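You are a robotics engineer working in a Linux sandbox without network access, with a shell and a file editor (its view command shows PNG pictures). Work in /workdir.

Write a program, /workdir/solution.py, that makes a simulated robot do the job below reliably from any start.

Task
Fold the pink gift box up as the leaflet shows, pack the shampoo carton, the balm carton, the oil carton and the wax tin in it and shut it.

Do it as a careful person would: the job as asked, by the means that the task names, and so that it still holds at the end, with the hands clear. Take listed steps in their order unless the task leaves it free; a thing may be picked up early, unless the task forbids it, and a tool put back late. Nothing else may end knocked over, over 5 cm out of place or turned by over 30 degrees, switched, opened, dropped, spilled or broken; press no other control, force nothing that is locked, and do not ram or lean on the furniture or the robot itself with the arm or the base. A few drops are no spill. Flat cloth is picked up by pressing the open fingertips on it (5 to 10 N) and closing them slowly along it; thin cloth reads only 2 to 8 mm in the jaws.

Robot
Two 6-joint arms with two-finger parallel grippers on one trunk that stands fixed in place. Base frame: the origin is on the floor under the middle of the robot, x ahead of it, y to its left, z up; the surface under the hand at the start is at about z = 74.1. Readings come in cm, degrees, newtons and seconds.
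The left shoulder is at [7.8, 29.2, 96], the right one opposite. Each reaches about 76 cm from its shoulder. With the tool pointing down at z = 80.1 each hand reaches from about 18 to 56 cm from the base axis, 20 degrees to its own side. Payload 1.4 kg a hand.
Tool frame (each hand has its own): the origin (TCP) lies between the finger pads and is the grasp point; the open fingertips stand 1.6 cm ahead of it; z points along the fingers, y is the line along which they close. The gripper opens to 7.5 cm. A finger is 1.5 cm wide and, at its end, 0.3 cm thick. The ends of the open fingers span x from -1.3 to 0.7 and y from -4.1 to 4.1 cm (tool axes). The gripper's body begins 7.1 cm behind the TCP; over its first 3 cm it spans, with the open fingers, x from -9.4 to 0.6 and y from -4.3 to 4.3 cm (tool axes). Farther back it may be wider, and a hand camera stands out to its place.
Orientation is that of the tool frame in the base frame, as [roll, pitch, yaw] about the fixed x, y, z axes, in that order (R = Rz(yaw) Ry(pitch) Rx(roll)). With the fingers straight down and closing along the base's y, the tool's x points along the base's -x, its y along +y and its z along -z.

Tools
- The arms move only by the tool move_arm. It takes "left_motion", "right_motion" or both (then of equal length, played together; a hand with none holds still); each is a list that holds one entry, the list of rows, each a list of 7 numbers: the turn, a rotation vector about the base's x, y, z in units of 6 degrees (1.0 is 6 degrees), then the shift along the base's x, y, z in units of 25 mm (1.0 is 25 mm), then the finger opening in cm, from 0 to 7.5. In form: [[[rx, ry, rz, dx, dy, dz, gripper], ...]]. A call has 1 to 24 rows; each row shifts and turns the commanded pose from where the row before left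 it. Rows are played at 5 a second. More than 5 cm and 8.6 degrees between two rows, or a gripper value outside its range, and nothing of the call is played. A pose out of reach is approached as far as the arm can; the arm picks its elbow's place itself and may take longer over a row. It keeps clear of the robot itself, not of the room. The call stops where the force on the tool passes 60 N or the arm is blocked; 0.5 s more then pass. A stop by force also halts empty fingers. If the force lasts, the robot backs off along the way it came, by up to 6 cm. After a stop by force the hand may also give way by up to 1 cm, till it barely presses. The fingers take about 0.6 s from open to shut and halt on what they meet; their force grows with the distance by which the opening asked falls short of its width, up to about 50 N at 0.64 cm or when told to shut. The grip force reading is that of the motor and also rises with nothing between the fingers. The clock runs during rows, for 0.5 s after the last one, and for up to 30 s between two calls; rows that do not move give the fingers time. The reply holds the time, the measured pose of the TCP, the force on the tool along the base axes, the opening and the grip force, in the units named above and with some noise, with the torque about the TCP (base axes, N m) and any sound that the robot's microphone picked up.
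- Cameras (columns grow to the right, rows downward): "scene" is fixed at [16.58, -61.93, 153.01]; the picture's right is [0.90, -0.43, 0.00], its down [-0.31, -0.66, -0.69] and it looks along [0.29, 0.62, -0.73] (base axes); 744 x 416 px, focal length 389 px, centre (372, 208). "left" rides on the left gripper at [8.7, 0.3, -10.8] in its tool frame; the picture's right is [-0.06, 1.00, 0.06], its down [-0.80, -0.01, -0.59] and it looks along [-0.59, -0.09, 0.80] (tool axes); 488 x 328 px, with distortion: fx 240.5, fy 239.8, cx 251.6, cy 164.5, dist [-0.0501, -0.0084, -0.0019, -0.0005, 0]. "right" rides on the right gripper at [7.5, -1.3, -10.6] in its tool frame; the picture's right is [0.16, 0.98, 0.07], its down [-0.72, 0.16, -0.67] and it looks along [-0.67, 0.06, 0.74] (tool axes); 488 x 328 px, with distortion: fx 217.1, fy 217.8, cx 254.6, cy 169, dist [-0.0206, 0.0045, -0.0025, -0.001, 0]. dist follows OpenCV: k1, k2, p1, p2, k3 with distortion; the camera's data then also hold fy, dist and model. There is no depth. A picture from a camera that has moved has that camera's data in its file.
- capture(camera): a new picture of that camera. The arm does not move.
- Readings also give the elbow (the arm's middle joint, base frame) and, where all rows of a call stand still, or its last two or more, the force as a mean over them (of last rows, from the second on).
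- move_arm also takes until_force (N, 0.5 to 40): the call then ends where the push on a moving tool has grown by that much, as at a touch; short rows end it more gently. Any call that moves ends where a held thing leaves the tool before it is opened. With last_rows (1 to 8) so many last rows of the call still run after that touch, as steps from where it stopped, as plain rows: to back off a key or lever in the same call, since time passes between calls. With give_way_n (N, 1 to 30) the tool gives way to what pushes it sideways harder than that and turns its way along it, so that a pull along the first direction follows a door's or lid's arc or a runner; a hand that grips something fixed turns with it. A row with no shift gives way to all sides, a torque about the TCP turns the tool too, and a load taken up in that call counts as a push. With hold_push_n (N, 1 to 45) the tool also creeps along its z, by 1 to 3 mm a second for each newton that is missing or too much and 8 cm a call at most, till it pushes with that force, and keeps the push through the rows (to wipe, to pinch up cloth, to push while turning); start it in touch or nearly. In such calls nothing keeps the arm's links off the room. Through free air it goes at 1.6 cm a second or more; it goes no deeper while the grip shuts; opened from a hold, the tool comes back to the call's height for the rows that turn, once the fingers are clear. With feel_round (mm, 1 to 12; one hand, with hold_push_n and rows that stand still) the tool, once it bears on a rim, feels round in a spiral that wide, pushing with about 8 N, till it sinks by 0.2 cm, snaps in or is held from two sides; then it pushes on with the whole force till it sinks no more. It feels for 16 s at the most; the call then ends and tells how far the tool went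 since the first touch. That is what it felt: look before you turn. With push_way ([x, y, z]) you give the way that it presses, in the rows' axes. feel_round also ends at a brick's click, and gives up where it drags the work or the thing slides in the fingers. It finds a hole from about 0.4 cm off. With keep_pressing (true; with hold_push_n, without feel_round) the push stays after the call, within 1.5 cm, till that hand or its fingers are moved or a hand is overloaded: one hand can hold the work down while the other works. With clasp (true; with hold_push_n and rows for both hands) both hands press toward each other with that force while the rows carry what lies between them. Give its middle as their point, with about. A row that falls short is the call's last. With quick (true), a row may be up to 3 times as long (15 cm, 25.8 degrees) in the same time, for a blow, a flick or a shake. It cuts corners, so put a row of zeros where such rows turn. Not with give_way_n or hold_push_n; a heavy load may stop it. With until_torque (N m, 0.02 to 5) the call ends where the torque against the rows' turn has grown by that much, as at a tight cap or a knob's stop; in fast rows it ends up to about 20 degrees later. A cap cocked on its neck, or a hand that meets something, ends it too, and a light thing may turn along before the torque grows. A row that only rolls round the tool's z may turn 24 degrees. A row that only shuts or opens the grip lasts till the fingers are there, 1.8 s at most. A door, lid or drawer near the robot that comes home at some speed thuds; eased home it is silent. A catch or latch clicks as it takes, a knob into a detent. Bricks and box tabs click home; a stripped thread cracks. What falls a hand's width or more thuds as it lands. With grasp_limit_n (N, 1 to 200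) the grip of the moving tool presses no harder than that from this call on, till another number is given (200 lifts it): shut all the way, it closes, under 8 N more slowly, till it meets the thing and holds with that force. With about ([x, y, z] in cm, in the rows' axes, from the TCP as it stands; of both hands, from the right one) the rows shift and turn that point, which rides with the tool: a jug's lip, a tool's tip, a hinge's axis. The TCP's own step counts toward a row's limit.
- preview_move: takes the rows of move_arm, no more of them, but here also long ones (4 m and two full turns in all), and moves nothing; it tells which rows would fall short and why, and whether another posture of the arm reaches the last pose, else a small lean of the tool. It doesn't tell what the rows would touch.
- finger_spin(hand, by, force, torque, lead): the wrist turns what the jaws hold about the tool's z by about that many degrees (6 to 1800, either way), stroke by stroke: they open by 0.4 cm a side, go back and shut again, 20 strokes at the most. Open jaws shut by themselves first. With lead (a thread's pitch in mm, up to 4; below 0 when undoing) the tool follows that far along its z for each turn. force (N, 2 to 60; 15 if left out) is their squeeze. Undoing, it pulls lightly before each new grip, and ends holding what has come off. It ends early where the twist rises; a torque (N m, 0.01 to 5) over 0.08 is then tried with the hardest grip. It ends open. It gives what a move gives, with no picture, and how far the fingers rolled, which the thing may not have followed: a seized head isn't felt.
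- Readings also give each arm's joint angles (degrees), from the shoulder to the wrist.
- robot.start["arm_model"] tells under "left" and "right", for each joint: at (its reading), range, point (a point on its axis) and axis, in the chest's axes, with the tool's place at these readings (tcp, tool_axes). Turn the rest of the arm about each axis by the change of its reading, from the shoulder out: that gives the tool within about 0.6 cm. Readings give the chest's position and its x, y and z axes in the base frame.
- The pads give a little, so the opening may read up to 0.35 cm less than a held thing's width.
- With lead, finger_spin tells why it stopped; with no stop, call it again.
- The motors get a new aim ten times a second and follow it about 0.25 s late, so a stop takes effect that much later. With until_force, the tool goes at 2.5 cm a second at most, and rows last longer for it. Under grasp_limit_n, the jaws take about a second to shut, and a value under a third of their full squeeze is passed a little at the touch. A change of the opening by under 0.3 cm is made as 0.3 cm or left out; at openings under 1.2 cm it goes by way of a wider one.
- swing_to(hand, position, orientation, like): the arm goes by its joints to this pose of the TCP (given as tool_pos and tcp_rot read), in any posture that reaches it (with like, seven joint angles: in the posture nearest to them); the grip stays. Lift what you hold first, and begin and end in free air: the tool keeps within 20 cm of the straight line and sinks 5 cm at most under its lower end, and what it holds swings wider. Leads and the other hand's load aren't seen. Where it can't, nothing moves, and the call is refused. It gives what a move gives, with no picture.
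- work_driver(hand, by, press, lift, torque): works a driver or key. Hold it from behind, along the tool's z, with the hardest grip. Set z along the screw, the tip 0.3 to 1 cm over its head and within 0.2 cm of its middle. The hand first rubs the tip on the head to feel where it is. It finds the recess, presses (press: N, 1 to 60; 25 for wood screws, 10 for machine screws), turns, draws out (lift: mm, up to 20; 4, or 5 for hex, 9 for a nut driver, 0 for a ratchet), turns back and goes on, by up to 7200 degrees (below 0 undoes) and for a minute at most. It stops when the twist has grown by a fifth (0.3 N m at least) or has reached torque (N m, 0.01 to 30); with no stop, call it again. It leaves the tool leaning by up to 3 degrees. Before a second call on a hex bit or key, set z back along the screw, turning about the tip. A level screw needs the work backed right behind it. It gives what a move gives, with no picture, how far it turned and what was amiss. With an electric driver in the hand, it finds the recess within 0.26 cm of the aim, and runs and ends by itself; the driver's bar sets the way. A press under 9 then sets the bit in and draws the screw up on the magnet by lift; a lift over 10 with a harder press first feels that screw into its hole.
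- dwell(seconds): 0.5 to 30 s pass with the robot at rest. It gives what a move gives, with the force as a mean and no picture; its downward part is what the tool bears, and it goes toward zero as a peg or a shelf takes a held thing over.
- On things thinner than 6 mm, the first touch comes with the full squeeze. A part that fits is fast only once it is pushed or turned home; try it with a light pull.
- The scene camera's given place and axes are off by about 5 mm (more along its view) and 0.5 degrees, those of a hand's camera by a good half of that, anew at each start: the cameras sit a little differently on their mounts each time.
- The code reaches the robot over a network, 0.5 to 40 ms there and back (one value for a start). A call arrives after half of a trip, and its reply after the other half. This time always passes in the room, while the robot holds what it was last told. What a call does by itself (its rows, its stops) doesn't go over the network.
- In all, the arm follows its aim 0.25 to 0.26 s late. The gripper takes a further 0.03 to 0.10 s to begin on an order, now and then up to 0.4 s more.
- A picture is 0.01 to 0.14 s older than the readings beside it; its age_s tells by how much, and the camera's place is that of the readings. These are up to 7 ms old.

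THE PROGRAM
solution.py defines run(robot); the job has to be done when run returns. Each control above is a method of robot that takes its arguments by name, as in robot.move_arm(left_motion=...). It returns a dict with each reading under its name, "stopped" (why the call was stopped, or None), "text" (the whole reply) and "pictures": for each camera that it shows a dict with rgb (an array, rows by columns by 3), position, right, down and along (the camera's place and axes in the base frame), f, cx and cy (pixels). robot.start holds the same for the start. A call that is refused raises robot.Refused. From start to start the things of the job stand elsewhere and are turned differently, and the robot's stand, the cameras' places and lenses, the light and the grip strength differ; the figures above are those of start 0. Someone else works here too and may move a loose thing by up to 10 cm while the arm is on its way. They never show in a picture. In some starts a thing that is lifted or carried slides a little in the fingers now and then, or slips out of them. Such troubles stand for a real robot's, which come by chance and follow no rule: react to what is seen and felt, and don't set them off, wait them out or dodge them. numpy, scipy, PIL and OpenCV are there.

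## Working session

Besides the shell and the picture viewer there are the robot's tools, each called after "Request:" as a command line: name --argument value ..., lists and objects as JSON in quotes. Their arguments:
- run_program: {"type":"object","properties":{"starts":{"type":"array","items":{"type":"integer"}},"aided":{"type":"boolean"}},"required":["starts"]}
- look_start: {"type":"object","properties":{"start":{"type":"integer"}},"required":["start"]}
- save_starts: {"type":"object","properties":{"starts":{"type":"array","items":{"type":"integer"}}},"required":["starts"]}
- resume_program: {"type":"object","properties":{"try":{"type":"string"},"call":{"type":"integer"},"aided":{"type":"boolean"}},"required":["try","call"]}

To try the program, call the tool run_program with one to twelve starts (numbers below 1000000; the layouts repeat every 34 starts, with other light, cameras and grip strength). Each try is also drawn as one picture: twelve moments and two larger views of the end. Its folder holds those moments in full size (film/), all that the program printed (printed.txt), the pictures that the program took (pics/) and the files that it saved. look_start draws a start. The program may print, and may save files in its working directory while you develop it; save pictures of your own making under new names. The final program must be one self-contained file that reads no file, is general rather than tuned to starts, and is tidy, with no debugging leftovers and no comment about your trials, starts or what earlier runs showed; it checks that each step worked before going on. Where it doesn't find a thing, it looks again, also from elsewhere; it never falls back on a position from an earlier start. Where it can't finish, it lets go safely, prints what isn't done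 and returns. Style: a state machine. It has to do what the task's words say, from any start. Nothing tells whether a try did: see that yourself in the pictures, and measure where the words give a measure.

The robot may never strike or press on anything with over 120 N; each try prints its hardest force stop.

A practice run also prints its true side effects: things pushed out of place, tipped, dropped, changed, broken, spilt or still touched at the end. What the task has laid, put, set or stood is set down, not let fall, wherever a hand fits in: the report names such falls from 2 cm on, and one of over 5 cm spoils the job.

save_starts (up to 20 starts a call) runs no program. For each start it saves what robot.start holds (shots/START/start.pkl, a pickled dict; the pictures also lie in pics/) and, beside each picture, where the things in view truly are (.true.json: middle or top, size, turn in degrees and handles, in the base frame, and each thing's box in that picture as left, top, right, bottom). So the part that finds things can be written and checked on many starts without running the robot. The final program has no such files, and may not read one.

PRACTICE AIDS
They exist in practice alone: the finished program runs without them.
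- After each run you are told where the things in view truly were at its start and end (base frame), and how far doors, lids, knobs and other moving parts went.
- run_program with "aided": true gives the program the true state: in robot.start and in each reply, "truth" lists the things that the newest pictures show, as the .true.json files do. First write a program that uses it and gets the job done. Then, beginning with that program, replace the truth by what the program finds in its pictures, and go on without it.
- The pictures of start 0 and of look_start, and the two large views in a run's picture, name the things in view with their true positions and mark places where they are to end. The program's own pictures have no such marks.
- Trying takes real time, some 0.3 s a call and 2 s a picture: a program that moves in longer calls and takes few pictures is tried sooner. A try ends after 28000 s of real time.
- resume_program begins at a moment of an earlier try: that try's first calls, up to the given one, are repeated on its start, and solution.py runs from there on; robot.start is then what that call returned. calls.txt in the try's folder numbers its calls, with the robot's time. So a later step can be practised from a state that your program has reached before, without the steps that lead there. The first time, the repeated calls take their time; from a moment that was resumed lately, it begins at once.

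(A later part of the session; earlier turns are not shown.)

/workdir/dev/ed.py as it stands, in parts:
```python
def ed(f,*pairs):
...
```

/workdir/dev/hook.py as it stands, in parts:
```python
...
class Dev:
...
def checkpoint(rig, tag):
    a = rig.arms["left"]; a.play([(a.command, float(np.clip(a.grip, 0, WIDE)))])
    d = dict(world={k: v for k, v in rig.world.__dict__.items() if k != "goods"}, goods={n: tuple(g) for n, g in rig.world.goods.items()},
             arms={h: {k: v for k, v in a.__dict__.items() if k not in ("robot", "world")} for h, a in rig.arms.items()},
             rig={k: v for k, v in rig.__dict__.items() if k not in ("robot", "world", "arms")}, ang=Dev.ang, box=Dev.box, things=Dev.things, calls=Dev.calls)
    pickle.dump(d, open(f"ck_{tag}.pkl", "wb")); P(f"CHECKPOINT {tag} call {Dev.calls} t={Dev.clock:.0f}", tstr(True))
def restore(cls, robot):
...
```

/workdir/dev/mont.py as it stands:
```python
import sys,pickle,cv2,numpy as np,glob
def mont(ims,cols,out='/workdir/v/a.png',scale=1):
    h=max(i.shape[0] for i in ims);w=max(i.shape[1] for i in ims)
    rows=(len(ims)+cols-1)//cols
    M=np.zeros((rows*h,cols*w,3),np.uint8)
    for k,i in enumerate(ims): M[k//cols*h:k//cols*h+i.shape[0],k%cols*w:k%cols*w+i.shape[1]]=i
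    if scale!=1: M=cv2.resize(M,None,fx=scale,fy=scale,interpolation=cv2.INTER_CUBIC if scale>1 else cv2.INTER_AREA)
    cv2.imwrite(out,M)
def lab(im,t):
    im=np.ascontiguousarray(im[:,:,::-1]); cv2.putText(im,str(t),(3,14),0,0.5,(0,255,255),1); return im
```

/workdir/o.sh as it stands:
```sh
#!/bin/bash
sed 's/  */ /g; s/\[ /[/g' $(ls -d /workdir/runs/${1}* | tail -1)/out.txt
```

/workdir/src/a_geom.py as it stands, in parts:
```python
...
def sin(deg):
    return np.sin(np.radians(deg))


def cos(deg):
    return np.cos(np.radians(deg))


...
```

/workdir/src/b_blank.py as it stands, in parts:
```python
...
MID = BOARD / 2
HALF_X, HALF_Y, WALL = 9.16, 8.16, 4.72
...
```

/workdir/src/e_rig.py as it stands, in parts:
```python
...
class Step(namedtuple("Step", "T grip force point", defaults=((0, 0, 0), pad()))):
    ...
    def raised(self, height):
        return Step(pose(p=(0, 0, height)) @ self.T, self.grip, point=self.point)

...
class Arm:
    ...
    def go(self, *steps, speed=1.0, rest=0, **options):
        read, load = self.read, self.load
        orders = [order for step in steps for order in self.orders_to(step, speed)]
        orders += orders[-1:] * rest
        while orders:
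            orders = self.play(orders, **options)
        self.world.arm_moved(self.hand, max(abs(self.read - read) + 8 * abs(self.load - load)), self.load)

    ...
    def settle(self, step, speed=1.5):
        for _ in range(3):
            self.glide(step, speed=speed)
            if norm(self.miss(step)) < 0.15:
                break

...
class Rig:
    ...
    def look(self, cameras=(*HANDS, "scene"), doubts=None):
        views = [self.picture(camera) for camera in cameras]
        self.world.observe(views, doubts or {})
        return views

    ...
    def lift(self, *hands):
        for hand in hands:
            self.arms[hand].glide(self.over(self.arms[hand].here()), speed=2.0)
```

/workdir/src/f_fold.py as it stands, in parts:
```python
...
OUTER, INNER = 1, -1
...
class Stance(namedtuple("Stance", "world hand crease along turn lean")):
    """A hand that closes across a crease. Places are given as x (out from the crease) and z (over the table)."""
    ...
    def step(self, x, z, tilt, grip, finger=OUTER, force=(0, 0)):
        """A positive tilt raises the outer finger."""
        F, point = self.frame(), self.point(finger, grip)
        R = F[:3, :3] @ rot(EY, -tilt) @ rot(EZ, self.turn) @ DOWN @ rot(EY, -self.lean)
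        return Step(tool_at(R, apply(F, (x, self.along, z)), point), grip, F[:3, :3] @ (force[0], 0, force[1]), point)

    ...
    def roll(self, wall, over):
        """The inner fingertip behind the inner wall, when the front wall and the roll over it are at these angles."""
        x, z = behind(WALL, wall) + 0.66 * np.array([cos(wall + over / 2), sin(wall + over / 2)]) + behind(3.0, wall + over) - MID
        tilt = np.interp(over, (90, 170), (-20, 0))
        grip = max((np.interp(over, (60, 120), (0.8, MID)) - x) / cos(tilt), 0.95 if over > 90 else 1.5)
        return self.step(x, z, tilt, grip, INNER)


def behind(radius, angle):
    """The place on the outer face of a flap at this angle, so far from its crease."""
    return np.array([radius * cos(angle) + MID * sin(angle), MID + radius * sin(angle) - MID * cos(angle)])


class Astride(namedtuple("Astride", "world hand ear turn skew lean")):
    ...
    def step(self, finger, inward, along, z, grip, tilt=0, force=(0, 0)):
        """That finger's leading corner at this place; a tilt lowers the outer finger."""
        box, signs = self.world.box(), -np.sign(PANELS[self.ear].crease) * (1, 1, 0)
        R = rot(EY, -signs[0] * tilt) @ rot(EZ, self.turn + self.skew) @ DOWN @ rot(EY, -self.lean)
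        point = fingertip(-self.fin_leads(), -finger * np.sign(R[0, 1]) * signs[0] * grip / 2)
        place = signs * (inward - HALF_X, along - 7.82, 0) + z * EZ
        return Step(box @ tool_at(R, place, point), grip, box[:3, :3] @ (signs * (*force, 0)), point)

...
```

```bash
cd /workdir && cat src/f_fold.py; cat dev/hook.py dev/xl.py dev/x1.py mk.py
```

```text
# ---------------------------------------------------------------- folding

OUTER, INNER = 1, -1


def fingertip(lean, across):
    """The lowest corner of a fingertip when the hand leans so far toward its camera."""
    return np.array([0.4 if lean >= 0 else -0.55, across, 1.6])


class Stance(namedtuple("Stance", "world hand crease along turn lean")):
    """A hand that closes across a crease. Places are given as x (out from the crease) and z (over the table)."""

    def frame(self):
        return self.world.box() @ crease_frame(self.crease)

    def point(self, finger, grip):
        return fingertip(self.lean, -np.sign(self.turn) * finger * grip / 2)

    def step(self, x, z, tilt, grip, finger=OUTER, force=(0, 0)):
        """A positive tilt raises the outer finger."""
        F, point = self.frame(), self.point(finger, grip)
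        R = F[:3, :3] @ rot(EY, -tilt) @ rot(EZ, self.turn) @ DOWN @ rot(EY, -self.lean)
        return Step(tool_at(R, apply(F, (x, self.along, z)), point), grip, F[:3, :3] @ (force[0], 0, force[1]), point)

    def where(self, arm, finger=OUTER):
        return apply(inv(self.frame()) @ arm.place(), self.point(finger, arm.width))[::2]

    def pinch(self, x, tilt, width, press, squeeze=0.0):
        """The inner finger presses on the card at x, and the jaws are told to shut to less than this width."""
        return self.step(x, BOARD, tilt, width, INNER, (0, -press))._replace(grip=width - squeeze)

    def bend(self, x, radius, angle, press):
        """A pinch whose outer fingertip is behind a flap at this angle, so far from its crease."""
        across = behind(radius, angle) - (x, BOARD)
        step = self.pinch(x, heading(across), norm(across), press)
        return step._replace(point=self.point(np.interp(angle, (110, 160), (-1, 0)), step.grip))

    def scoop(self, length, angle, slant, overlap=1.5):
        """The slanted outer finger under the edge of a flap at this angle, and later behind it."""
        steep = max(angle, 90 - slant)
        x, z = behind(length, angle) - overlap * np.array([cos(steep), sin(steep)])
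        inward = -np.interp(steep - angle, (0, 25), (0, 4))
        return self.step(x, max(z, 0.1), -slant, 3.0, force=(inward * cos(angle), inward * sin(angle)))

    def roll(self, wall, over):
        """The inner fingertip behind the inner wall, when the front wall and the roll over it are at these angles."""
        x, z = behind(WALL, wall) + 0.66 * np.array([cos(wall + over / 2), sin(wall + over / 2)]) + behind(3.0, wall + over) - MID
        tilt = np.interp(over, (90, 170), (-20, 0))
        grip = max((np.interp(over, (60, 120), (0.8, MID)) - x) / cos(tilt), 0.95 if over > 90 else 1.5)
        return self.step(x, z, tilt, grip, INNER)


def behind(radius, angle):
    """The place on the outer face of a flap at this angle, so far from its crease."""
    return np.array([radius * cos(angle) + MID * sin(angle), MID + radius * sin(angle) - MID * cos(angle)])


class Astride(namedtuple("Astride", "world hand ear turn skew lean")):
    """A hand astride a side wall at an ear. Places are given from the ear's crease: inward, and along the wall."""

    def step(self, finger, inward, along, z, grip, tilt=0, force=(0, 0)):
        """That finger's leading corner at this place; a tilt lowers the outer finger."""
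        box, signs = self.world.box(), -np.sign(PANELS[self.ear].crease) * (1, 1, 0)
        R = rot(EY, -signs[0] * tilt) @ rot(EZ, self.turn + self.skew) @ DOWN @ rot(EY, -self.lean)
        point = fingertip(-self.fin_leads(), -finger * np.sign(R[0, 1]) * signs[0] * grip / 2)
        place = signs * (inward - HALF_X, along - 7.82, 0) + z * EZ
        return Step(box @ tool_at(R, place, point), grip, box[:3, :3] @ (signs * (*force, 0)), point)

    def fin_leads(self):
        return int(self.turn * PANELS[self.ear].crease[1] < 0)

    def poke(self, angle, push=0.0):
        """The outer fingertip low behind the ear, where it does not tip the side wall."""
        inward, along = (4.4 * sin(angle), -4.4 * cos(angle)) if angle > 0 else (6 * sin(angle), -4.4)
        return self.step(OUTER, inward, along, 1.3, np.clip(2.8 - inward, 3.5, WIDE), 18,
                         (push * cos(angle), push * sin(angle)))

    def swing(self, angle, push=0.0, outside=1.6):
        """The inner finger behind the ear's top edge, and the other one so far outside the wall."""
        lead = 2.5 * np.tan(RAD * (42 - self.lean if self.fin_leads() else self.lean))
        inward, along = 3.5 * sin(angle) - MID * cos(angle), -3.5 * cos(angle) - MID * sin(angle)
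        return self.step(INNER, inward, along - lead, 2.2, inward + outside, 0, (push * cos(angle), push * sin(angle)))


class Hold(namedtuple("Hold", "world hand x y turn lean grip")):
    """Fingertips that press the blank to the table."""

    def step(self, z=BOARD, force=(0, 0, 0)):
        box, point = self.world.box(), fingertip(self.lean, 0)
        R = box[:3, :3] @ rot(EZ, self.turn) @ DOWN @ rot(EY, -self.lean)
        return Step(tool_at(R, apply(box, (self.x, self.y, z)), point), self.grip, force, point)


def flap_length(name):
    outline = PANELS[name].outline
    return apply(inv(crease_frame(name)), np.column_stack([outline, np.zeros(len(outline))]))[:, 0].max()


class Folder(Rig):
    """The ways of bending the card."""

    def stances(self, crease, alongs, leans=(-12, -3, 4, 12, 19, 26)):
        for hand, along, turn, lean in itertools.product(HANDS, alongs, (90, -90), leans):
            yield 0.02 * abs(lean - 4) + 0.06 * abs(along - alongs[0]), Stance(self.world, hand, crease, along, turn, lean)

    def holds(self, places, blocks, grip=6.0):
        options = []
        for hand, (x, y, cost), turn, lean in itertools.product(HANDS, places, range(0, 360, 30), (-20, 3, 20, 35)):
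            hold = Hold(self.world, hand, x, y, turn, lean, grip)
            options.append((cost + 0.012 * abs(lean), hand, [hold.step(force=(0, 0, -22)), hold.step(7.5)], hold))
        return self.rank(options, blocks, True)

    def felt(self, arm, point, height):
        """Takes in that this point of the tool rests so high over the table."""
        world = self.world
        place = apply(arm.place(), point)
        axes, points = joint_axes(arm.hand, arm.joints())
        J = np.zeros((1, len(world.x)))
        J[0, 2] = -1
        J[0, world.OFFSET[arm.hand]] = J[0, world.PLAY[arm.hand]] = RAD * np.cross(axes, place - points)[:, 2]
        miss = world.x[2] + height - place[2]
        if abs(miss) < 0.6:
            world.measure(J, [miss], 0.06)

    def press(self, hold, force=22):
        arm = self.arms[hold.hand]
        arm.settle(hold.step(1.2))
        arm.go(hold.step(), hold.step(force=(0, 0, -force)))

    def best(self, options, blocks=(), blades=False):
        ranked = self.rank(options, blocks, blades)
        return (self.comfort(ranked[0][0]) - ranked[0][1], ranked[0][4]) if ranked else (-np.inf, None)

    def shifts(self):
        """Shifts of the box that keep it near its first place, on the table and off the goods."""
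        points = np.vstack([apply(T, np.linspace(low, high, 2)) for T, low, high in panel_blocks(self.world.poses())])
        for nearer, aside in itertools.product((0, 2, 4, 6), (0, -4, 4)):
            shift = apply(self.fence, (-17.9 - nearer, aside, 0)) - self.world.x[:3]
            if all(block_distance(points + shift, *good.block()).min() > 2 for good in self.world.goods.values()):
                yield shift[:2]

    def arrange(self, plan):
        """The best plan, after drawing the box to a better place if the hands can't work where it is."""
        for _ in range(3):
            home, here = self.world.x[:2].copy(), plan()
            if here[0] > -2.5:
                break
            gains = []
            for shift in list(self.shifts()):
                self.world.x[:2] = home + shift
                gains.append((plan()[0] - 0.1 * norm(shift), *shift))
            self.world.x[:2] = home
            if not gains or max(gains)[0] < here[0] + 1:
                break
            self.drag(np.append(max(gains)[1:], 0))
        else:
            here = plan()
        if here[1] is None:
            raise Setback("the hands have no room for the next step")
        return here[1:]

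    def drag(self, shift):
        hold = self.holds([(x, 0, 0.1 * abs(x)) for x in (0, -3, 3)], self.standing())[0][4]
        arm = self.arms[hold.hand]
        self.alone(hold.hand, hold.step())
        self.press(hold, 14)
        pull = hold.step(force=4.5 * unit(shift) - 14 * EZ)
        moved = pull._replace(T=pose(p=shift) @ pull.T)
        start = arm.place()[:2, 3]
        arm.go(pull, moved, moved._replace(force=-14 * EZ), speed=0.6)
        self.world.x[:2] += arm.place()[:2, 3] - start
        self.world.loosen_box(0.8, 4)
        arm.go(moved.raised(0))
        self.lift(hold.hand)
        self.look()

    def alone(self, hand, step):
        """Brings one hand over the step, with the other out of the way."""
        self.travel(**{OTHER[hand]: self.parked(OTHER[hand]), hand: self.over(step)})

    def catch_edge(self, stance, length, span, press):
        """Pinches a flat flap between its edge and a finger pressed on the card; tells where that finger is."""
        arm, x, level, gape = self.arms[stance.hand], length - span, -BOARD / span / RAD, span + 0.6
        arm.glide(stance.step(x, 2.5, level - 2, gape, INNER))
        self.look([stance.hand])
        arm.settle(stance.step(x, 1.1, level - 2, gape, INNER))
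        arm.go(stance.pinch(x, level - 2, gape, 0), stance.pinch(x, level - 2, gape, 5), speed=0.3)
        arm.go(stance.pinch(x, level - 3, gape, press))
        arm.go(stance.pinch(x, level - 3, span, press, 1.0), rest=1, grasp_limit_n=0.42 * press)
        arm.go(*[stance.pinch(x, level + more, span, press, 1.0) for more in np.arange(-2.6, 3, 0.4)])
        return stance.where(arm, INNER)[0]

    def crack(self, stance, length, span=6.9, end=6.1, tilt=24, press=28):
        """Lifts a flat flap by its edge till its crease gives; the inner finger slides, which keeps the pinch tight."""
        arm = self.arms[stance.hand]
        x = self.catch_edge(stance, length, span, press)
        width = arm.width
        slide = max(width - end, 0.4)
        arm.go(*[stance.pinch(x + share * slide * 0.7, angle, width - share * slide, press, 0.15)
                 for angle, share in ((1, 0.3), (1, 0.3), (1, 0.35), (4, 0.45), (7, 0.55), (10, 0.65), (13, 0.75), (tilt, 1))],
               speed=0.2, grasp_limit_n=press)
        arm.go(stance.pinch(x, tilt, width + 0.6, press), grasp_limit_n=200)
        self.let_go(stance, x, tilt)

    def let_go(self, stance, x, tilt):
        self.arms[stance.hand].glide(stance.pinch(x, tilt, WIDE, 0), stance.step(x + 0.3, 2.5, tilt / 2, WIDE, INNER), speed=1.5)
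        self.world.loosen_box(0.5, 2)

    def ratchet(self, stance, length, top, press=24):
        """Takes a flap whose edge is off the table as far over as one pinch can."""
        arm, start = self.arms[stance.hand], self.world.angle(stance.crease)
        edge = behind(length, start)
        x = max(max(edge[0], 0.3) + 0.5 - WIDE, -length - 0.8)
        level = np.interp(edge[1], (1, 2, 4), (-4, -1, 5))
        radius = min(length - 1.2, 0.15 - 0.5 * x)

        def on_edge(angle, tilt):
            return (behind(length, angle) - (x, BOARD)) @ (cos(tilt), sin(tilt))

        arm.settle(stance.step(x, 1.1, level, WIDE, INNER))
        arm.go(stance.pinch(x, level, WIDE, 0), stance.pinch(x, level, WIDE, press))
        if start < 70:
            arm.go(stance.pinch(x, level, 6.9, press, 0.8), rest=2, grasp_limit_n=0.45 * press)
            for tilt in (14, 28):
                width = arm.width - 0.6
                arm.go(stance.pinch(x, tilt, width, press, min(1.2, width - on_edge(110, 28))), speed=0.5)
            while on_edge(105, 28) < arm.width < width - 0.5:
                width = arm.width - 0.5
                arm.go(stance.pinch(x, 28, width, press, 0.8), speed=0.5, rest=1)
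        if start >= 70 or arm.width < on_edge(100, 28):
            path = [stance.bend(x, radius, angle, press) for angle in np.linspace(100, top if radius > 1.9 else 120, 6)]
            arm.go(*path, speed=0.5, rest=1, grasp_limit_n=0.7 * press)
            arm.go(*path[::-1], speed=0.5)
        arm.go(stance.pinch(x, 20, WIDE, press), speed=0.5, grasp_limit_n=200)
        self.let_go(stance, x, 20)

    def flap_stance(self, name, alongs):
        length = flap_length(name)

        def plan():
            return self.best([(cost, s.hand, [
                s.step(length - 6.9, 7, 0, WIDE, INNER), s.pinch(length - 6.9, -4.5, WIDE, 28),
                s.pinch(length - 6.9, 28, 6, 26), s.pinch(-length - 0.8, 28, 5, 24),
                s.bend(-length - 0.8, length - 1.2, 170, 24)], s) for cost, s in self.stances(name, alongs)],
                self.standing(but=name), True)

        return self.arrange(plan)[0]

    def ear_stance(self, name):
        end = np.sign(PANELS[name].crease[1])
        places = [(x, -end * y, 0.05 * abs(x) + 0.05 * y) for x in (0, -4, 4) for y in (3, 10.5, 16)]

        def plan():
            options = []
            for hand, turn, skew, lean in itertools.product(HANDS, (90, -90), (0, -12, 12), (16, 26, 36)):
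                s = Astride(self.world, hand, name, turn, skew, lean)
                steps = [s.poke(-35).raised(6), s.poke(-35), s.poke(100, 2), s.swing(30), s.swing(90, 2), s.swing(180)]
                options.append((0.1 * abs(skew) + 0.04 * (36 - lean), hand, steps, s))
            return self.choose(self.rank(options, self.standing()), self.holds(places, self.standing()))

        return self.arrange(plan)

    def poke_ear(self, stance):
        arm, start = self.arms[stance.hand], min(self.world.angle(stance.ear) - 15, -30)
        arm.glide(stance.poke(start).raised(5))
        self.look([stance.hand])
        arm.settle(stance.poke(start))
        arm.go(*[stance.poke(angle, 2) for angle in range(0, 81, 20)], speed=0.6)
        arm.go(*[stance.poke(angle) for angle in (50, 20)])

    def turn_ear(self, stance, top):
        """Swings an ear in, and pinches it toward its side wall up to the top angle."""
        arm, start = self.arms[stance.hand], self.world.angle(stance.ear) - 25
        arm.glide(stance.swing(start).raised(4))
        self.look([stance.hand])
        arm.settle(stance.swing(start))
        arm.go(*[stance.swing(angle, 1.5) for angle in np.linspace(start, 110, 5)], stance.swing(130, 1.5, 0.5), speed=0.6)
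        arm.go(stance.swing(145, 0, 0.1), stance.swing(top, 0, 0.1), speed=0.3, rest=2, grasp_limit_n=25)
        arm.go(stance.swing(135, 0, 0.1), *[stance.swing(angle) for angle in (110, 90, 70)], speed=0.6, grasp_limit_n=200)

    def front_stance(self, keys):
        places = [(x, y, 0.1 * abs(x)) for x in (0, -3, 3) for y in (1, 4)]

        def plan():
            works = self.rank([(cost, s.hand, keys(s), s) for cost, s in self.stances("front", (0, -2, 2))], self.standing("front"))
            return self.choose(works, self.holds(places, self.standing()))

        return self.arrange(plan)


# ======== dev hook
import pickle, base64, zlib, traceback, time
np.set_printoptions(suppress=True, linewidth=200, precision=2)
SHORT = {"left side":"side-","right side":"side+","left front ear":"front ear-","right front ear":"front ear+","left back ear":"back ear-","right back ear":"back ear+","front wall":"front","wall top":"rim","inner wall":"inner","back wall":"back","lid":"lid","left lid wing":"wing-","right lid wing":"wing+","lid flap":"flap"}
AB = {n: n.replace("front ear", "fe").replace("back ear", "be").replace("side", "s").replace("wing", "w") for n in NAMES}
class Dev:
    ang = {}; box = None; things = {}; calls = 0; clock = 0; verbose = True; rig = None; looks = []; cheat = True; said = {}; keep = True
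def P(*a):
    with open("out.txt", "a") as f: f.write(" ".join(str(x) for x in a) + "\n")
def dnote(r):
    for t in r.get("truth") or []:
        n = t["name"].replace("pink gift box ", "")
        if n in SHORT: Dev.ang[SHORT[n]] = t["now"]
        elif n == "pink gift box": Dev.box = t
        else: Dev.things[n] = t
    Dev.clock = r.get("clock", Dev.clock)
def differs(n, a):
    b = Dev.said.get(n, 0)
    if n != "box": return abs(a - b) >= 2
    return b == 0 or (abs(np.array(a.replace("t", "").split(","), float) - np.array(b.replace("t", "").split(","), float)) > (0.25, 0.25, 1.5, 1.5)).any()
def tstr(full=False):
    now = {AB[n]: int(round(a)) for n, a in Dev.ang.items()}
    if Dev.box: now["box"] = "%.1f,%.1f,%.0f,t%s" % (*Dev.box["centre"][:2], Dev.box["yaw"], Dev.box["tilt"])
    s = " ".join(f"{n}={a}" for n, a in now.items() if (a != 0 if full else differs(n, a)))
    Dev.said.update({n: a for n, a in now.items() if full or differs(n, a)})
    return s
class Spy:
    def __init__(s, r): s._r = r; s.start = r.start; s.Refused = r.Refused; dnote(r.start)
    def __getattr__(s, n):
        def f(**kw):
            Dev.calls += 1
            r = getattr(s._r, n)(**kw); dnote(r)
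            if n != "capture":
                for l in r["text"].split("\n"):
                    if not l.startswith(("clock", "left_", "right_", "chest")) and "joints allow" not in l: P("  >>", l[:200])
            return r
        return f
_go = Arm.go
def go(self, *steps, **kw):
    try: _go(self, *steps, **kw)
    finally:
        if Dev.verbose and steps:
            B = inv(self.world.box()); s = steps[-1]; t = tstr()
            if t or Dev.verbose > 1:
                P(f"  {self.hand[0]}", apply(B @ self.place(), s.point).round(1), "m", (B[:3, :3] @ self.miss(s)).round(1), "F", (B[:3, :3] @ -self.force).round().astype(int), "g%.1f/%.0f" % (self.width, self.squeeze), t)
Arm.go = go
_look = Rig.look
def slim(v):
    return dict(camera=v.camera, pic=v.pic, free=np.packbits(v.free), read=v.read, bend=v.bend)
_vi = View.__init__
def vi(self, camera, picture):
    _vi(self, camera, picture); self.pic = dict(picture); self.pic["rgb"] = cv2.imencode(".png", np.asarray(picture["rgb"], np.uint8))[1]
View.__init__ = vi
def look(self, cameras=(*HANDS, "scene"), doubts=None):
    W = self.world; x0, P0 = W.x.copy(), W.P.copy()
    views = _look(self, cameras, doubts)
    if Dev.keep: Dev.looks.append(dict(views=[slim(v) for v in views], x=x0, P=P0, x1=W.x.copy(), doubts=doubts, ang=dict(Dev.ang), box=Dev.box, things=dict(Dev.things), mounts=W.mounts, call=Dev.calls))
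    hit, due = W.support(views, W.x)
    bad = {n: (round(W.angle(n)), round(a)) for n, a in Dev.ang.items() if abs(W.angle(n) - a) > 3 or n in (doubts or {})}
    e = W.x[:4] - [*Dev.box["centre"][:2], Dev.box["foot_top_z"][0], Dev.box["yaw"]] if Dev.box else W.x[:4]
    if bad or Dev.verbose > 1 or abs(e[:3]).max() > 1.5 or hit.sum() < 0.55 * due.sum():
        P(f" look#{len(Dev.looks)-1} c{Dev.calls}", "".join(c[0] for c in cameras), "sup %.2f" % (hit.sum() / (due.sum() + 1)), e.round(1), " ".join(f"{AB[n]}:{a}/{b}" for n, (a, b) in bad.items()))
    if Dev.cheat:
        for n, (a, b) in bad.items():
            if abs(a - b) > 6: W.expect(n, b, 2)
    return views
Rig.look = look
def checkpoint(rig, tag):
    a = rig.arms["left"]; a.play([(a.command, float(np.clip(a.grip, 0, WIDE)))])
    d = dict(world={k: v for k, v in rig.world.__dict__.items() if k != "goods"}, goods={n: tuple(g) for n, g in rig.world.goods.items()},
             arms={h: {k: v for k, v in a.__dict__.items() if k not in ("robot", "world")} for h, a in rig.arms.items()},
             rig={k: v for k, v in rig.__dict__.items() if k not in ("robot", "world", "arms")}, ang=Dev.ang, box=Dev.box, things=Dev.things, calls=Dev.calls)
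    pickle.dump(d, open(f"ck_{tag}.pkl", "wb")); P(f"CHECKPOINT {tag} call {Dev.calls} t={Dev.clock:.0f}", tstr(True))
def restore(cls, robot):
    d = pickle.loads(zlib.decompress(base64.b64decode(CK)))
    rig = cls.__new__(cls); rig.__dict__.update(d["rig"]); rig.robot = robot
    rig.world = World(None); rig.world.__dict__.update(d["world"]); rig.arms = {}
    rig.world.goods = {n: Good(*g) for n, g in d["goods"].items()}
    for h in HANDS:
        a = rig.arms[h] = Arm.__new__(Arm); a.__dict__.update(d["arms"][h]); a.robot, a.world, a.carrying = robot, rig.world, False
    Dev.ang, Dev.box, Dev.things, Dev.calls = d["ang"], d["box"], d["things"], d["calls"]; tstr()
    return rig
def short(s): return None if s is None else tuple(round(float(x), 1) if isinstance(x, float) else x for x in s[1:])
def run(robot):
    try: main(Spy(robot))
    except Exception: P(traceback.format_exc()[-900:])
    P(f"END call {Dev.calls} t={Dev.clock:.0f}", tstr(True))
    pickle.dump(Dev.looks, open("looks.pkl", "wb"))
def dev_survey(r):
    W = r.world
    r.picture("scene"); b = Dev.box
    W.x[:4] = [*b["centre"][:2], b["foot_top_z"][0], b["yaw"]]; W.P[:4, :4] = np.diag([0.5, 0.5, 0.5, 1]) ** 2
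    r.fence = W.box() @ pose(rot(EZ, 0 if cos(W.x[3]) > 0 else 180)) @ pose(p=(17.9, 0, 0))
    for h in HANDS:
        r.travel(**{OTHER[h]: r.parked(OTHER[h])})
        V = []
        for turn, z in ((-40, 13), (20, 9), (-90, 9)):
            R = rot(EZ, 180 + turn * SIDE[h]) @ DOWN if False else rot(EZ, turn * SIDE[h]) @ DOWN
            r.travel(**{h: Step(tool_at(R, (34, 8 * SIDE[h], W.x[2] + z)), 3.0)})
            v = r.picture(h); W.sight_fingers(v, r.arms[h].width) or P('no fingers'); r.look([h])
    r.look()
def flap(r, name, top, alongs, goal, n=8):
    W = r.world; L = flap_length(name)
    st = r.flap_stance(name, alongs); P(name, short(st))
    r.alone(st.hand, st.step(L - 6.9, 0, 0, WIDE, INNER)); r.look()
    for i in range(n):
        if W.angle(name) >= goal: break
        if W.angle(name) < 6: r.crack(st, L)
        else: r.ratchet(st, L, top)
        r.look([st.hand, "scene"], doubts={name: (0, 120)})
    r.lift(st.hand)

def ear(r, name, top):
    st, hold = r.ear_stance(name); P(name, short(st), short(hold))
    r.travel(**{hold.hand: r.over(hold.step()), st.hand: r.over(st.poke(-30))}); r.look()
    r.press(hold, 15)
    if r.world.angle(name) < 35: r.poke_ear(st); r.lift(st.hand); r.look(doubts={name: (-20, 100)})
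    r.turn_ear(st, top); r.lift(st.hand, hold.hand); r.look(doubts={name: (-20, 130)})
def main(robot):
    r = restore(Folder, robot); Dev.verbose = 1; W = r.world
    st = Stance(r.world, "right", "rim", 0, 90, 12); arm = r.arms["right"]
    r.crack(st, 5.07, 6.9, 6.1, 28)
    r.lift("right"); r.look(doubts={"rim": (0, 30)}); checkpoint(r, "rim")
    st, hold = r.front_stance(lambda s: [s.scoop(11, 0, 25).raised(6), s.scoop(11, 0, 25), s.scoop(9.7, 95, 25), s.roll(40, 0), s.roll(90, 0), s.roll(90, 90), s.roll(90, 180)])
    P(short(st), short(hold)); arm = r.arms[st.hand]
    r.travel(**{hold.hand: r.over(hold.step()), st.hand: r.over(st.scoop(11, 0, 25))}); r.look(); r.press(hold, 24)
    arm.settle(st.scoop(11.2, 0, 25).raised(0.5))
    arm.go(st.step(10.6, 0, -25, 3, force=(0, -2)))
    arm.follow([st.scoop(9.7, a, 25) for a in range(6, 96)], 1, 8, 1.3)
    arm.go(*[st.scoop(9.7, a, 25).raised(0) for a in (80, 60, 45)], st.scoop(11.5, 40, 25).raised(0))
    r.lift(st.hand); r.look(doubts={"front": (0, 70)}); checkpoint(r, "up")
    arm.settle(st.roll(30, 0).raised(5)); arm.settle(st.roll(30, 0).raised(1.5))
    arm.go(*[st.roll(a, 0) for a in (55, 70, 85)])
    P(arm.follow([st.roll(90, a) for a in range(0, 151, 2)], 4, 14))
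    checkpoint(r, "rolled"); r.picture("scene")
    for f in (8, 15, 25, 40):
        arm.go(st.roll(90, 180)._replace(grip=0), speed=0.3, rest=3, grasp_limit_n=f)
    arm.go(st.roll(90, 150), st.roll(90, 120), speed=0.3)
    r.look()
#!/usr/bin/env python3
import sys,glob,zlib,base64,py_compile
s="".join(open(f).read() for f in sorted(glob.glob('/workdir/src/[a-z]_*.py')))
if len(sys.argv)>1:
    s+=open('/workdir/dev/hook.py').read()+open('/workdir/dev/xl.py').read()
    s+="CK = %r\n"%(base64.b64encode(zlib.compress(open(glob.glob('/workdir/runs/%s*/ck_%s.pkl'%(sys.argv[2],sys.argv[3]))[0],'rb').read())) if len(sys.argv)>2 else None)
    s+=open('/workdir/dev/%s.py'%sys.argv[1]).read()
open('/workdir/solution.py','w').write(s);py_compile.compile('/workdir/solution.py',doraise=True)
```

```bash
cd /workdir && ./o.sh | cut -c1-150 | tail -70; ls runs | tail -5; ls runs/033*/ runs/033*/film runs/033*/pics | head -60; cat dev/t2.py
```

```text
 look#0 c457 r sup 0.90 [-0.8 -1.5 0.3 -2. ] 
 r [-0.4 -11.4 -0. ] m [-0.4 -0.4 -0.3] F [0 1 -25] g6.4/9 rim=2 inner=2
 r [-0.3 -11.6 0.2] m [-0.3 0.4 -0.1] F [0 2 -26] g6.0/5 rim=16 inner=23
 r [-0.3 -11.5 0.2] m [-0.3 0.1 -0.1] F [0 0 -24] g6.9/0 rim=1 inner=5
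 look#1 c469 lrs sup 0.94 [-0.8 -1.5 0.3 -2. ] rim:4/1 inner:0/5
CHECKPOINT rim call 470 t=625 be-=92 fe-=92 rim=1 inner=5 s-=87 be+=93 s+=87 fe+=92 box=37.3,-3.9,-11,t0
('right', 'front', 0, 90, 4) ('left', -3, 4, 300, 35, 6.0)
 look#2 c475 lrs sup 0.89 [-0.8 -1.6 0.2 -2. ] inner:0/5
 r [-0.3 -17.9 1.2] m [-0.3 -1. -0.3] F [0 7 0] g3.1/3 rim=5 inner=10
 r [-0.3 -17.7 2. ] m [-0.3 -1.1 -0.3] F [0 7 0] g3.1/3 rim=8 front=3 inner=12
 r [-0.3 -17.3 2.9] m [-0.3 -1. -0. ] F [-1 8 -1] g3.1/4 rim=12 front=5 inner=17
 r [-0.3 -16.6 4. ] m [-0.3 -0.7 0.2] F [0 8 -1] g3.1/2 rim=17 front=7 inner=23
 r [-0.2 -14.7 5.3] m [-0.2 0.5 0.6] F [0 5 -1] g3.1/2 rim=37 front=9 inner=26
 r [-0.2 -13.4 6.3] m [-0.2 0.4 0.1] F [0 3 1] g3.1/1 rim=43 front=18
 r [-0.2 -12.3 7.2] m [-0.2 0.1 0. ] F [0 3 2] g3.1/1 front=28 inner=24
 r [-0.3 -10.8 8. ] m [-0.3 0.3 0.2] F [3 3 1] g3.1/1 rim=41 front=41 inner=22
 r [-0.1 -9.5 8.4] m [-0.1 -0. 0.2] F [2 2 -1] g3.1/0 front=51
 r [-0.1 -7.8 8.6] m [-0.1 0.2 0.3] F [0 1 -1] g3.1/1 front=62
 r [0.2 -16.3 6. ] m [0.2 0.1 -0.1] F [-1 -1 0] g3.0/0 rim=21 front=28 inner=11
 look#3 c495 lrs sup 0.79 [-0.8 -1.6 0.2 -2. ] rim:4/21 front:43/28 inner:0/11
CHECKPOINT up call 496 t=662 be-=92 fe-=92 rim=21 front=28 inner=11 s-=87 be+=93 s+=87 fe+=92 box=37.3,-3.9,-11,t0
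 r [-0.1 -10. 8.3] m [-0.1 -0.9 -0.2] F [0 2 1] g1.5/0 rim=29 front=60 inner=15
 r [-0.1 -6.9 8.5] m [-0.1 0.6 0. ] F [-1 1 0] g1.5/0 front=80
 r [0.1 -5.5 8.6] m [0.1 0.8 0.6] F [2 2 -3] g2.9/0 rim=33 front=84 inner=17
 r [0.2 -4.9 8.2] m [0.2 0.8 0.7] F [1 0 -3] g3.5/0 rim=37 inner=19
 r [0.2 -4.4 7.9] m [0.2 0.9 0.7] F [0 0 -3] g3.8/1 rim=39 front=87 inner=21
 r [0.3 -4.1 7.5] m [0.3 1. 0.7] F [1 -1 -4] g4.1/1 rim=42
 r [0.4 -3.9 7. ] m [0.4 1. 0.8] F [0 0 -5] g4.1/1 rim=47 inner=24
 r [0.3 -3.8 6.9] m [0.3 1. 1.1] F [2 1 -8] g4.1/0 front=89
 r [0.3 -3.6 7. ] m [0.3 1.2 1.1] F [2 1 -10] g4.1/0 inner=22
 r [0.3 -3.5 6.9] m [0.3 1.2 1.4] F [-1 -1 -14] g4.1/0 front=91
 r [0.3 -3.5 6.9] m [0.3 1.2 1.3] F [1 1 -15] g4.1/0 inner=20
 r [0.3 -3.5 6.9] m [0.3 1.3 1.3] F [1 0 -15] g4.1/0 rim=49
False
CHECKPOINT rolled call 516 t=682 be-=92 fe-=92 rim=49 front=91 inner=19 s-=87 be+=93 s+=87 fe+=92 box=37.3,-3.9,-11,t0
 r [0.2 -6.2 5.1] m [0.2 1.1 3.3] F [2 2 -14] g1.0/5 fe-=94 rim=71 inner=16
 r [0.3 -6.7 5.1] m [0.3 0.7 3.2] F [1 2 -14] g0.0/26 rim=76 inner=13 fe+=94
 r [0.4 -3.9 6.2] m [0.4 1. 2.4] F [2 1 -9] g3.6/0 fe-=92 rim=67 fe+=92
 look#4 c525 lrs sup 0.47 [-0.8 -1.5 0.2 -2. ] rim:21/67 front:28/90
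END call 525 t=693 be-=92 fe-=92 rim=67 front=90 inner=12 s-=88 be+=93 s+=88 fe+=92 box=37.3,-3.9,-11,t0
029_start14
030_start14
031_start14
032_start14
033_start14
runs/033_start14/:
calls.txt
ck_rim.pkl
ck_rolled.pkl
ck_up.pkl
film
film.png
looks.pkl
out.txt
pics
printed.txt
solution.py

runs/033_start14/film:
00_605s.png
01_624s.png
02_624s.png
03_638s.png
04_638s.png
05_661s.png
06_661s.png
07_682s.png
08_682s.png
09_693s.png
10_693s.png
11_693s.png

runs/033_start14/pics:
510_right.json
510_right.png
520_left.json
520_left.png
521_right.json
521_right.png
522_scene.json
522_scene.png
526_left.json
526_left.png
527_right.json
527_right.png
528_scene.json
528_scene.png
546_left.json
546_left.png
547_right.json
547_right.png
548_scene.json
548_scene.png
570_scene.json
570_scene.png
576_left.json
576_left.png
577_right.json
577_right.png
578_scene.json
578_scene.png
import sys,json,pickle,glob,time,os
sys.path.insert(0,'/workdir/dev')
from mont import mont,lab
for _f in sorted(glob.glob('/workdir/src/[a-z]_*.py')): exec(compile(open(_f).read(),_f,'exec'))
np.set_printoptions(precision=2,suppress=True,linewidth=200)
def shot(i):
    s=pickle.load(open(f'/workdir/shots/{i}/start.pkl','rb'));T={}
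    for c in ['scene','left','right']:
        for t in json.load(open(f'/workdir/shots/{i}/pics/000_{c}.true.json'))['things']: T[t['name'].replace('pink gift box ','')]=t
    return s,T
def rpose(r,h): return pose(Rotation.from_euler("xyz", r[h + "_tcp_rot"], degrees=True).as_matrix(), r[h + "_tool_pos"])
def draw(W,v,x=None,scale=1):
    im=v.rgb.astype(np.uint8).copy(); im[v.free==0]//=2
    im=cv2.resize(im,None,fx=scale,fy=scale,interpolation=cv2.INTER_CUBIC)
    e=visible_edges(v,W.eye(v,x),W.poses(x))
    if len(e.px):
        m,f=find_edges(v,e,1.5)
        for p,ok in zip(e.px,f&(abs(m)<1.5)): cv2.circle(im,tuple(np.rint((p+.5)*scale-.5).astype(int).tolist()),1,(0,255,0) if ok else (0,0,255),-1)
    return im
def unslim(d):
    p=dict(d['pic']);p['rgb']=cv2.imdecode(p['rgb'],1);v=View(d['camera'],p);v.read,v.bend=d['read'],d['bend']
    v.free=np.unpackbits(d['free'])[:v.free.size].reshape(v.free.shape);return v
```

View /workdir/start0/pics/000_scene.png

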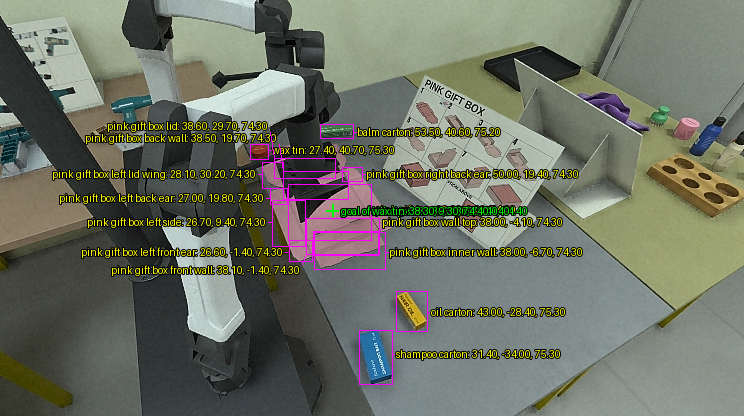

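```bash
cd /workdir && python3 -c "
import cv2
a=cv2.imread('runs/033_start14/film/07_682s.png');print(a.shape)
b=cv2.imread('runs/033_start14/pics/570_scene.png');print(b.shape)
c=cv2.imread('runs/033_start14/pics/577_right.png');print(c.shape)
import numpy as np
b2=cv2.resize(b[100:330,250:560],None,fx=3,fy=3,interpolation=cv2.INTER_CUBIC)
cv2.imwrite('v/a.png',np.hstack([b2,cv2.resize(c,(int(488*690/328),690))]))
"
```

```text
(400, 640, 3)
(416, 744, 3)
(328, 488, 3)
```

View /workdir/v/a.png

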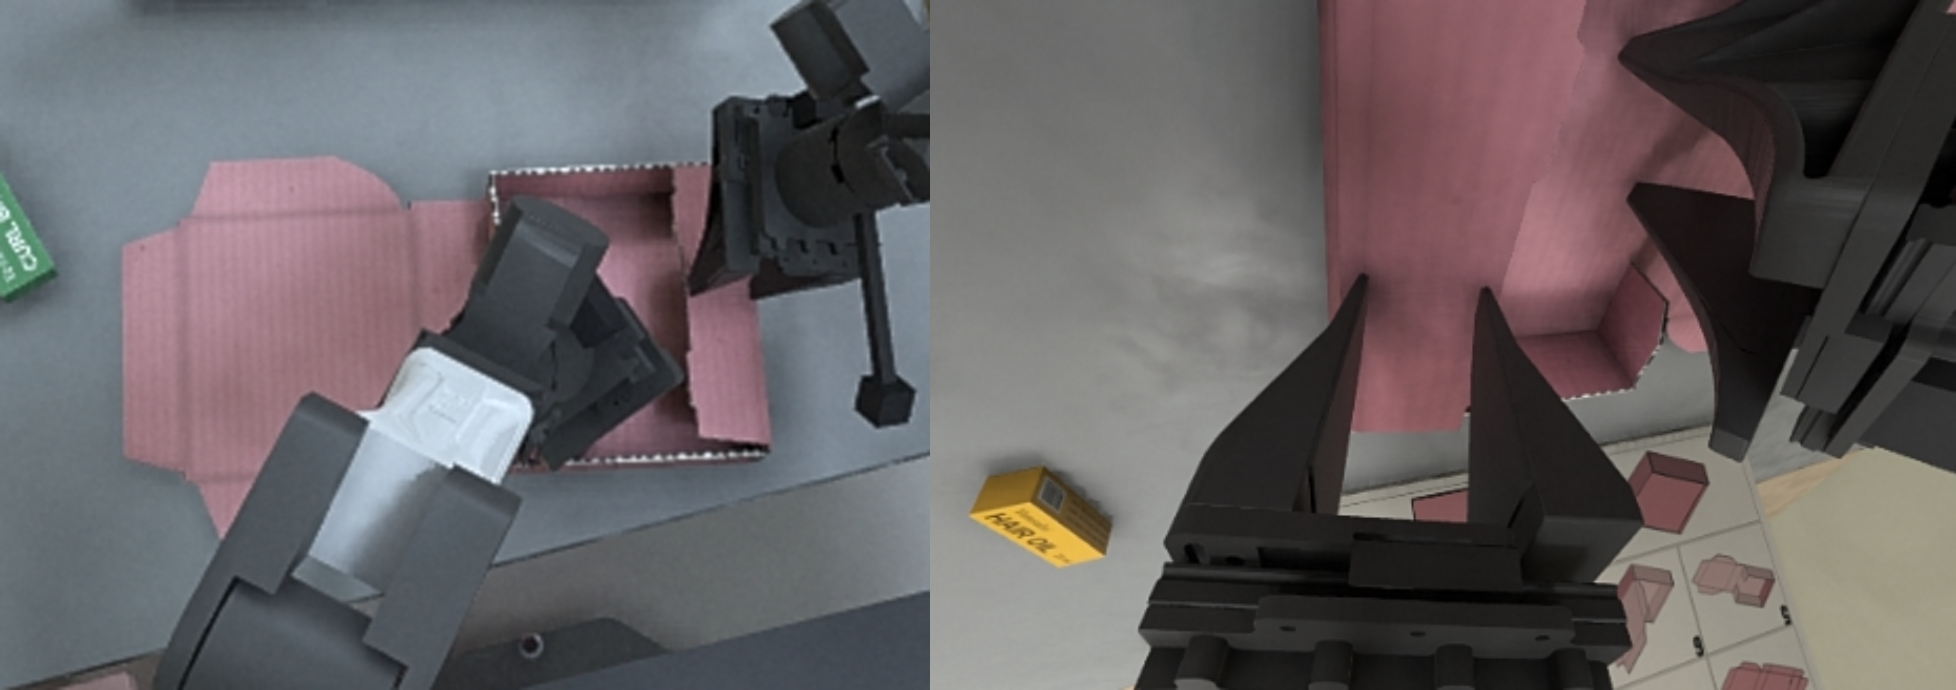

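```bash
cd /workdir && python3 - <<'E'
exec(open('dev/ed.py').read())
ed('src/f_fold.py', ('    def roll(self, wall, over):','\n\ndef behind'), '''    def roll(self, wall, over, push=0.0):
        """The inner fingertip behind the inner wall, when the front wall and the roll over it are at these angles."""
        x, z = behind(WALL, wall) + 0.66 * np.array([cos(wall + over / 2), sin(wall + over / 2)]) + behind(3.1, wall + over) - MID
        tilt = np.interp(over, (90, 170), (-20, 0))
        grip = max((np.interp(over, (0, 60, 100, 125), (0, 2, 2, MID)) - x) / cos(tilt), 0.95 if over > 90 else 1.5)
        return self.step(x, z, tilt, grip, INNER, (-push * sin(wall + over), push * cos(wall + over)))
''')
E
cat dev/ed.py; grep -n "def roll" -A 12 src/f_fold.py
cat > dev/x1.py <<'E'
def main(robot):
    r = restore(Folder, robot); Dev.verbose = 2; W = r.world
    st = Stance(r.world, "right", "front", 0, 90, 4); arm = r.arms["right"]
    arm.settle(st.roll(30, 0).raised(5)); arm.settle(st.roll(30, 0).raised(1.5))
    arm.go(*[st.roll(a, 0) for a in (55, 70, 85)])
    arm.go(*[st.roll(90, a, a / 30) for a in (10, 30, 50, 70)], speed=0.6)
    for a in (90, 100, 110, 120, 130):
        arm.go(st.roll(90, a, 7), speed=0.4)
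    checkpoint(r, "rolled")
    for a in (140, 150, 160, 170, 180):
        arm.go(st.roll(90, a), speed=0.3, rest=1, grasp_limit_n=20)
    for f in (20, 30, 45):
        arm.go(st.roll(90, 180)._replace(grip=0), speed=0.3, rest=3, grasp_limit_n=f)
    arm.go(st.roll(90, 160), st.roll(90, 150), speed=0.3)
    arm.go(st.roll(90, 120), speed=0.3)
    r.lift("right"); r.look()
E
./mk.py x1 033 up
```

```text
def ed(f,*pairs):
    f='/workdir/'+f; s=open(f).read()
    for a,b in zip(pairs[::2],pairs[1::2]):
        if isinstance(a,tuple):
            i=s.index(a[0]); j=s.index(a[1],i+1) if a[1] else len(s); s=s[:i]+b+s[j:]
        else:
            assert s.count(a)==1,(a,s.count(a)); s=s.replace(a,b)
    open(f,'w').write(s)
48:    def roll(self, wall, over, push=0.0):
49-        """The inner fingertip behind the inner wall, when the front wall and the roll over it are at these angles."""
50-        x, z = behind(WALL, wall) + 0.66 * np.array([cos(wall + over / 2), sin(wall + over / 2)]) + behind(3.1, wall + over) - MID
51-        tilt = np.interp(over, (90, 170), (-20, 0))
52-        grip = max((np.interp(over, (0, 60, 100, 125), (0, 2, 2, MID)) - x) / cos(tilt), 0.95 if over > 90 else 1.5)
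53-        return self.step(x, z, tilt, grip, INNER, (-push * sin(wall + over), push * cos(wall + over)))
54-
55-
56-def behind(radius, angle):
57-    """The place on the outer face of a flap at this angle, so far from its crease."""
58-    return np.array([radius * cos(angle) + MID * sin(angle), MID + radius * sin(angle) - MID * cos(angle)])
59-
60-
```

Request:
resume_program --try "033" --call 496 --aided true

```text
refused: try: one of 022_start17, 023_start14, 024_start14, 025_start14, 026_start14, 027_start14, 028_start14, 029_start14, 030_start14, 031_start14, 032_start14, 033_start14
```

```bash
cd /workdir && ./o.sh | cut -c1-150
```

```text
 look#0 c457 r sup 0.90 [-0.8 -1.5 0.3 -2. ] 
 r [-0.4 -11.4 -0. ] m [-0.4 -0.4 -0.3] F [0 1 -25] g6.4/9 rim=2 inner=2
 r [-0.3 -11.6 0.2] m [-0.3 0.4 -0.1] F [0 2 -26] g6.0/5 rim=16 inner=23
 r [-0.3 -11.5 0.2] m [-0.3 0.1 -0.1] F [0 0 -24] g6.9/0 rim=1 inner=5
 look#1 c469 lrs sup 0.94 [-0.8 -1.5 0.3 -2. ] rim:4/1 inner:0/5
CHECKPOINT rim call 470 t=625 be-=92 fe-=92 rim=1 inner=5 s-=87 be+=93 s+=87 fe+=92 box=37.3,-3.9,-11,t0
('right', 'front', 0, 90, 4) ('left', -3, 4, 300, 35, 6.0)
 look#2 c475 lrs sup 0.89 [-0.8 -1.6 0.2 -2. ] inner:0/5
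 r [-0.3 -17.9 1.2] m [-0.3 -1. -0.3] F [0 7 0] g3.1/3 rim=5 inner=10
 r [-0.3 -17.7 2. ] m [-0.3 -1.1 -0.3] F [0 7 0] g3.1/3 rim=8 front=3 inner=12
 r [-0.3 -17.3 2.9] m [-0.3 -1. -0. ] F [-1 8 -1] g3.1/4 rim=12 front=5 inner=17
 r [-0.3 -16.6 4. ] m [-0.3 -0.7 0.2] F [0 8 -1] g3.1/2 rim=17 front=7 inner=23
 r [-0.2 -14.7 5.3] m [-0.2 0.5 0.6] F [0 5 -1] g3.1/2 rim=37 front=9 inner=26
 r [-0.2 -13.4 6.3] m [-0.2 0.4 0.1] F [0 3 1] g3.1/1 rim=43 front=18
 r [-0.2 -12.3 7.2] m [-0.2 0.1 0. ] F [0 3 2] g3.1/1 front=28 inner=24
 r [-0.3 -10.8 8. ] m [-0.3 0.3 0.2] F [3 3 1] g3.1/1 rim=41 front=41 inner=22
 r [-0.1 -9.5 8.4] m [-0.1 -0. 0.2] F [2 2 -1] g3.1/0 front=51
 r [-0.1 -7.8 8.6] m [-0.1 0.2 0.3] F [0 1 -1] g3.1/1 front=62
 r [0.2 -16.3 6. ] m [0.2 0.1 -0.1] F [-1 -1 0] g3.0/0 rim=21 front=28 inner=11
 look#3 c495 lrs sup 0.79 [-0.8 -1.6 0.2 -2. ] rim:4/21 front:43/28 inner:0/11
CHECKPOINT up call 496 t=662 be-=92 fe-=92 rim=21 front=28 inner=11 s-=87 be+=93 s+=87 fe+=92 box=37.3,-3.9,-11,t0
 r [-0.1 -10. 8.3] m [-0.1 -0.9 -0.2] F [0 2 1] g1.5/0 rim=29 front=60 inner=15
 r [-0.1 -6.9 8.5] m [-0.1 0.6 0. ] F [-1 1 0] g1.5/0 front=80
 r [0.1 -5.5 8.6] m [0.1 0.8 0.6] F [2 2 -3] g2.9/0 rim=33 front=84 inner=17
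 r [0.2 -4.9 8.2] m [0.2 0.8 0.7] F [1 0 -3] g3.5/0 rim=37 inner=19
 r [0.2 -4.4 7.9] m [0.2 0.9 0.7] F [0 0 -3] g3.8/1 rim=39 front=87 inner=21
 r [0.3 -4.1 7.5] m [0.3 1. 0.7] F [1 -1 -4] g4.1/1 rim=42
 r [0.4 -3.9 7. ] m [0.4 1. 0.8] F [0 0 -5] g4.1/1 rim=47 inner=24
 r [0.3 -3.8 6.9] m [0.3 1. 1.1] F [2 1 -8] g4.1/0 front=89
 r [0.3 -3.6 7. ] m [0.3 1.2 1.1] F [2 1 -10] g4.1/0 inner=22
 r [0.3 -3.5 6.9] m [0.3 1.2 1.4] F [-1 -1 -14] g4.1/0 front=91
 r [0.3 -3.5 6.9] m [0.3 1.2 1.3] F [1 1 -15] g4.1/0 inner=20
 r [0.3 -3.5 6.9] m [0.3 1.3 1.3] F [1 0 -15] g4.1/0 rim=49
False
CHECKPOINT rolled call 516 t=682 be-=92 fe-=92 rim=49 front=91 inner=19 s-=87 be+=93 s+=87 fe+=92 box=37.3,-3.9,-11,t0
 r [0.2 -6.2 5.1] m [0.2 1.1 3.3] F [2 2 -14] g1.0/5 fe-=94 rim=71 inner=16
 r [0.3 -6.7 5.1] m [0.3 0.7 3.2] F [1 2 -14] g0.0/26 rim=76 inner=13 fe+=94
 r [0.4 -3.9 6.2] m [0.4 1. 2.4] F [2 1 -9] g3.6/0 fe-=92 rim=67 fe+=92
 look#4 c525 lrs sup 0.47 [-0.8 -1.5 0.2 -2. ] rim:21/67 front:28/90
END call 525 t=693 be-=92 fe-=92 rim=67 front=90 inner=12 s-=88 be+=93 s+=88 fe+=92 box=37.3,-3.9,-11,t0
```

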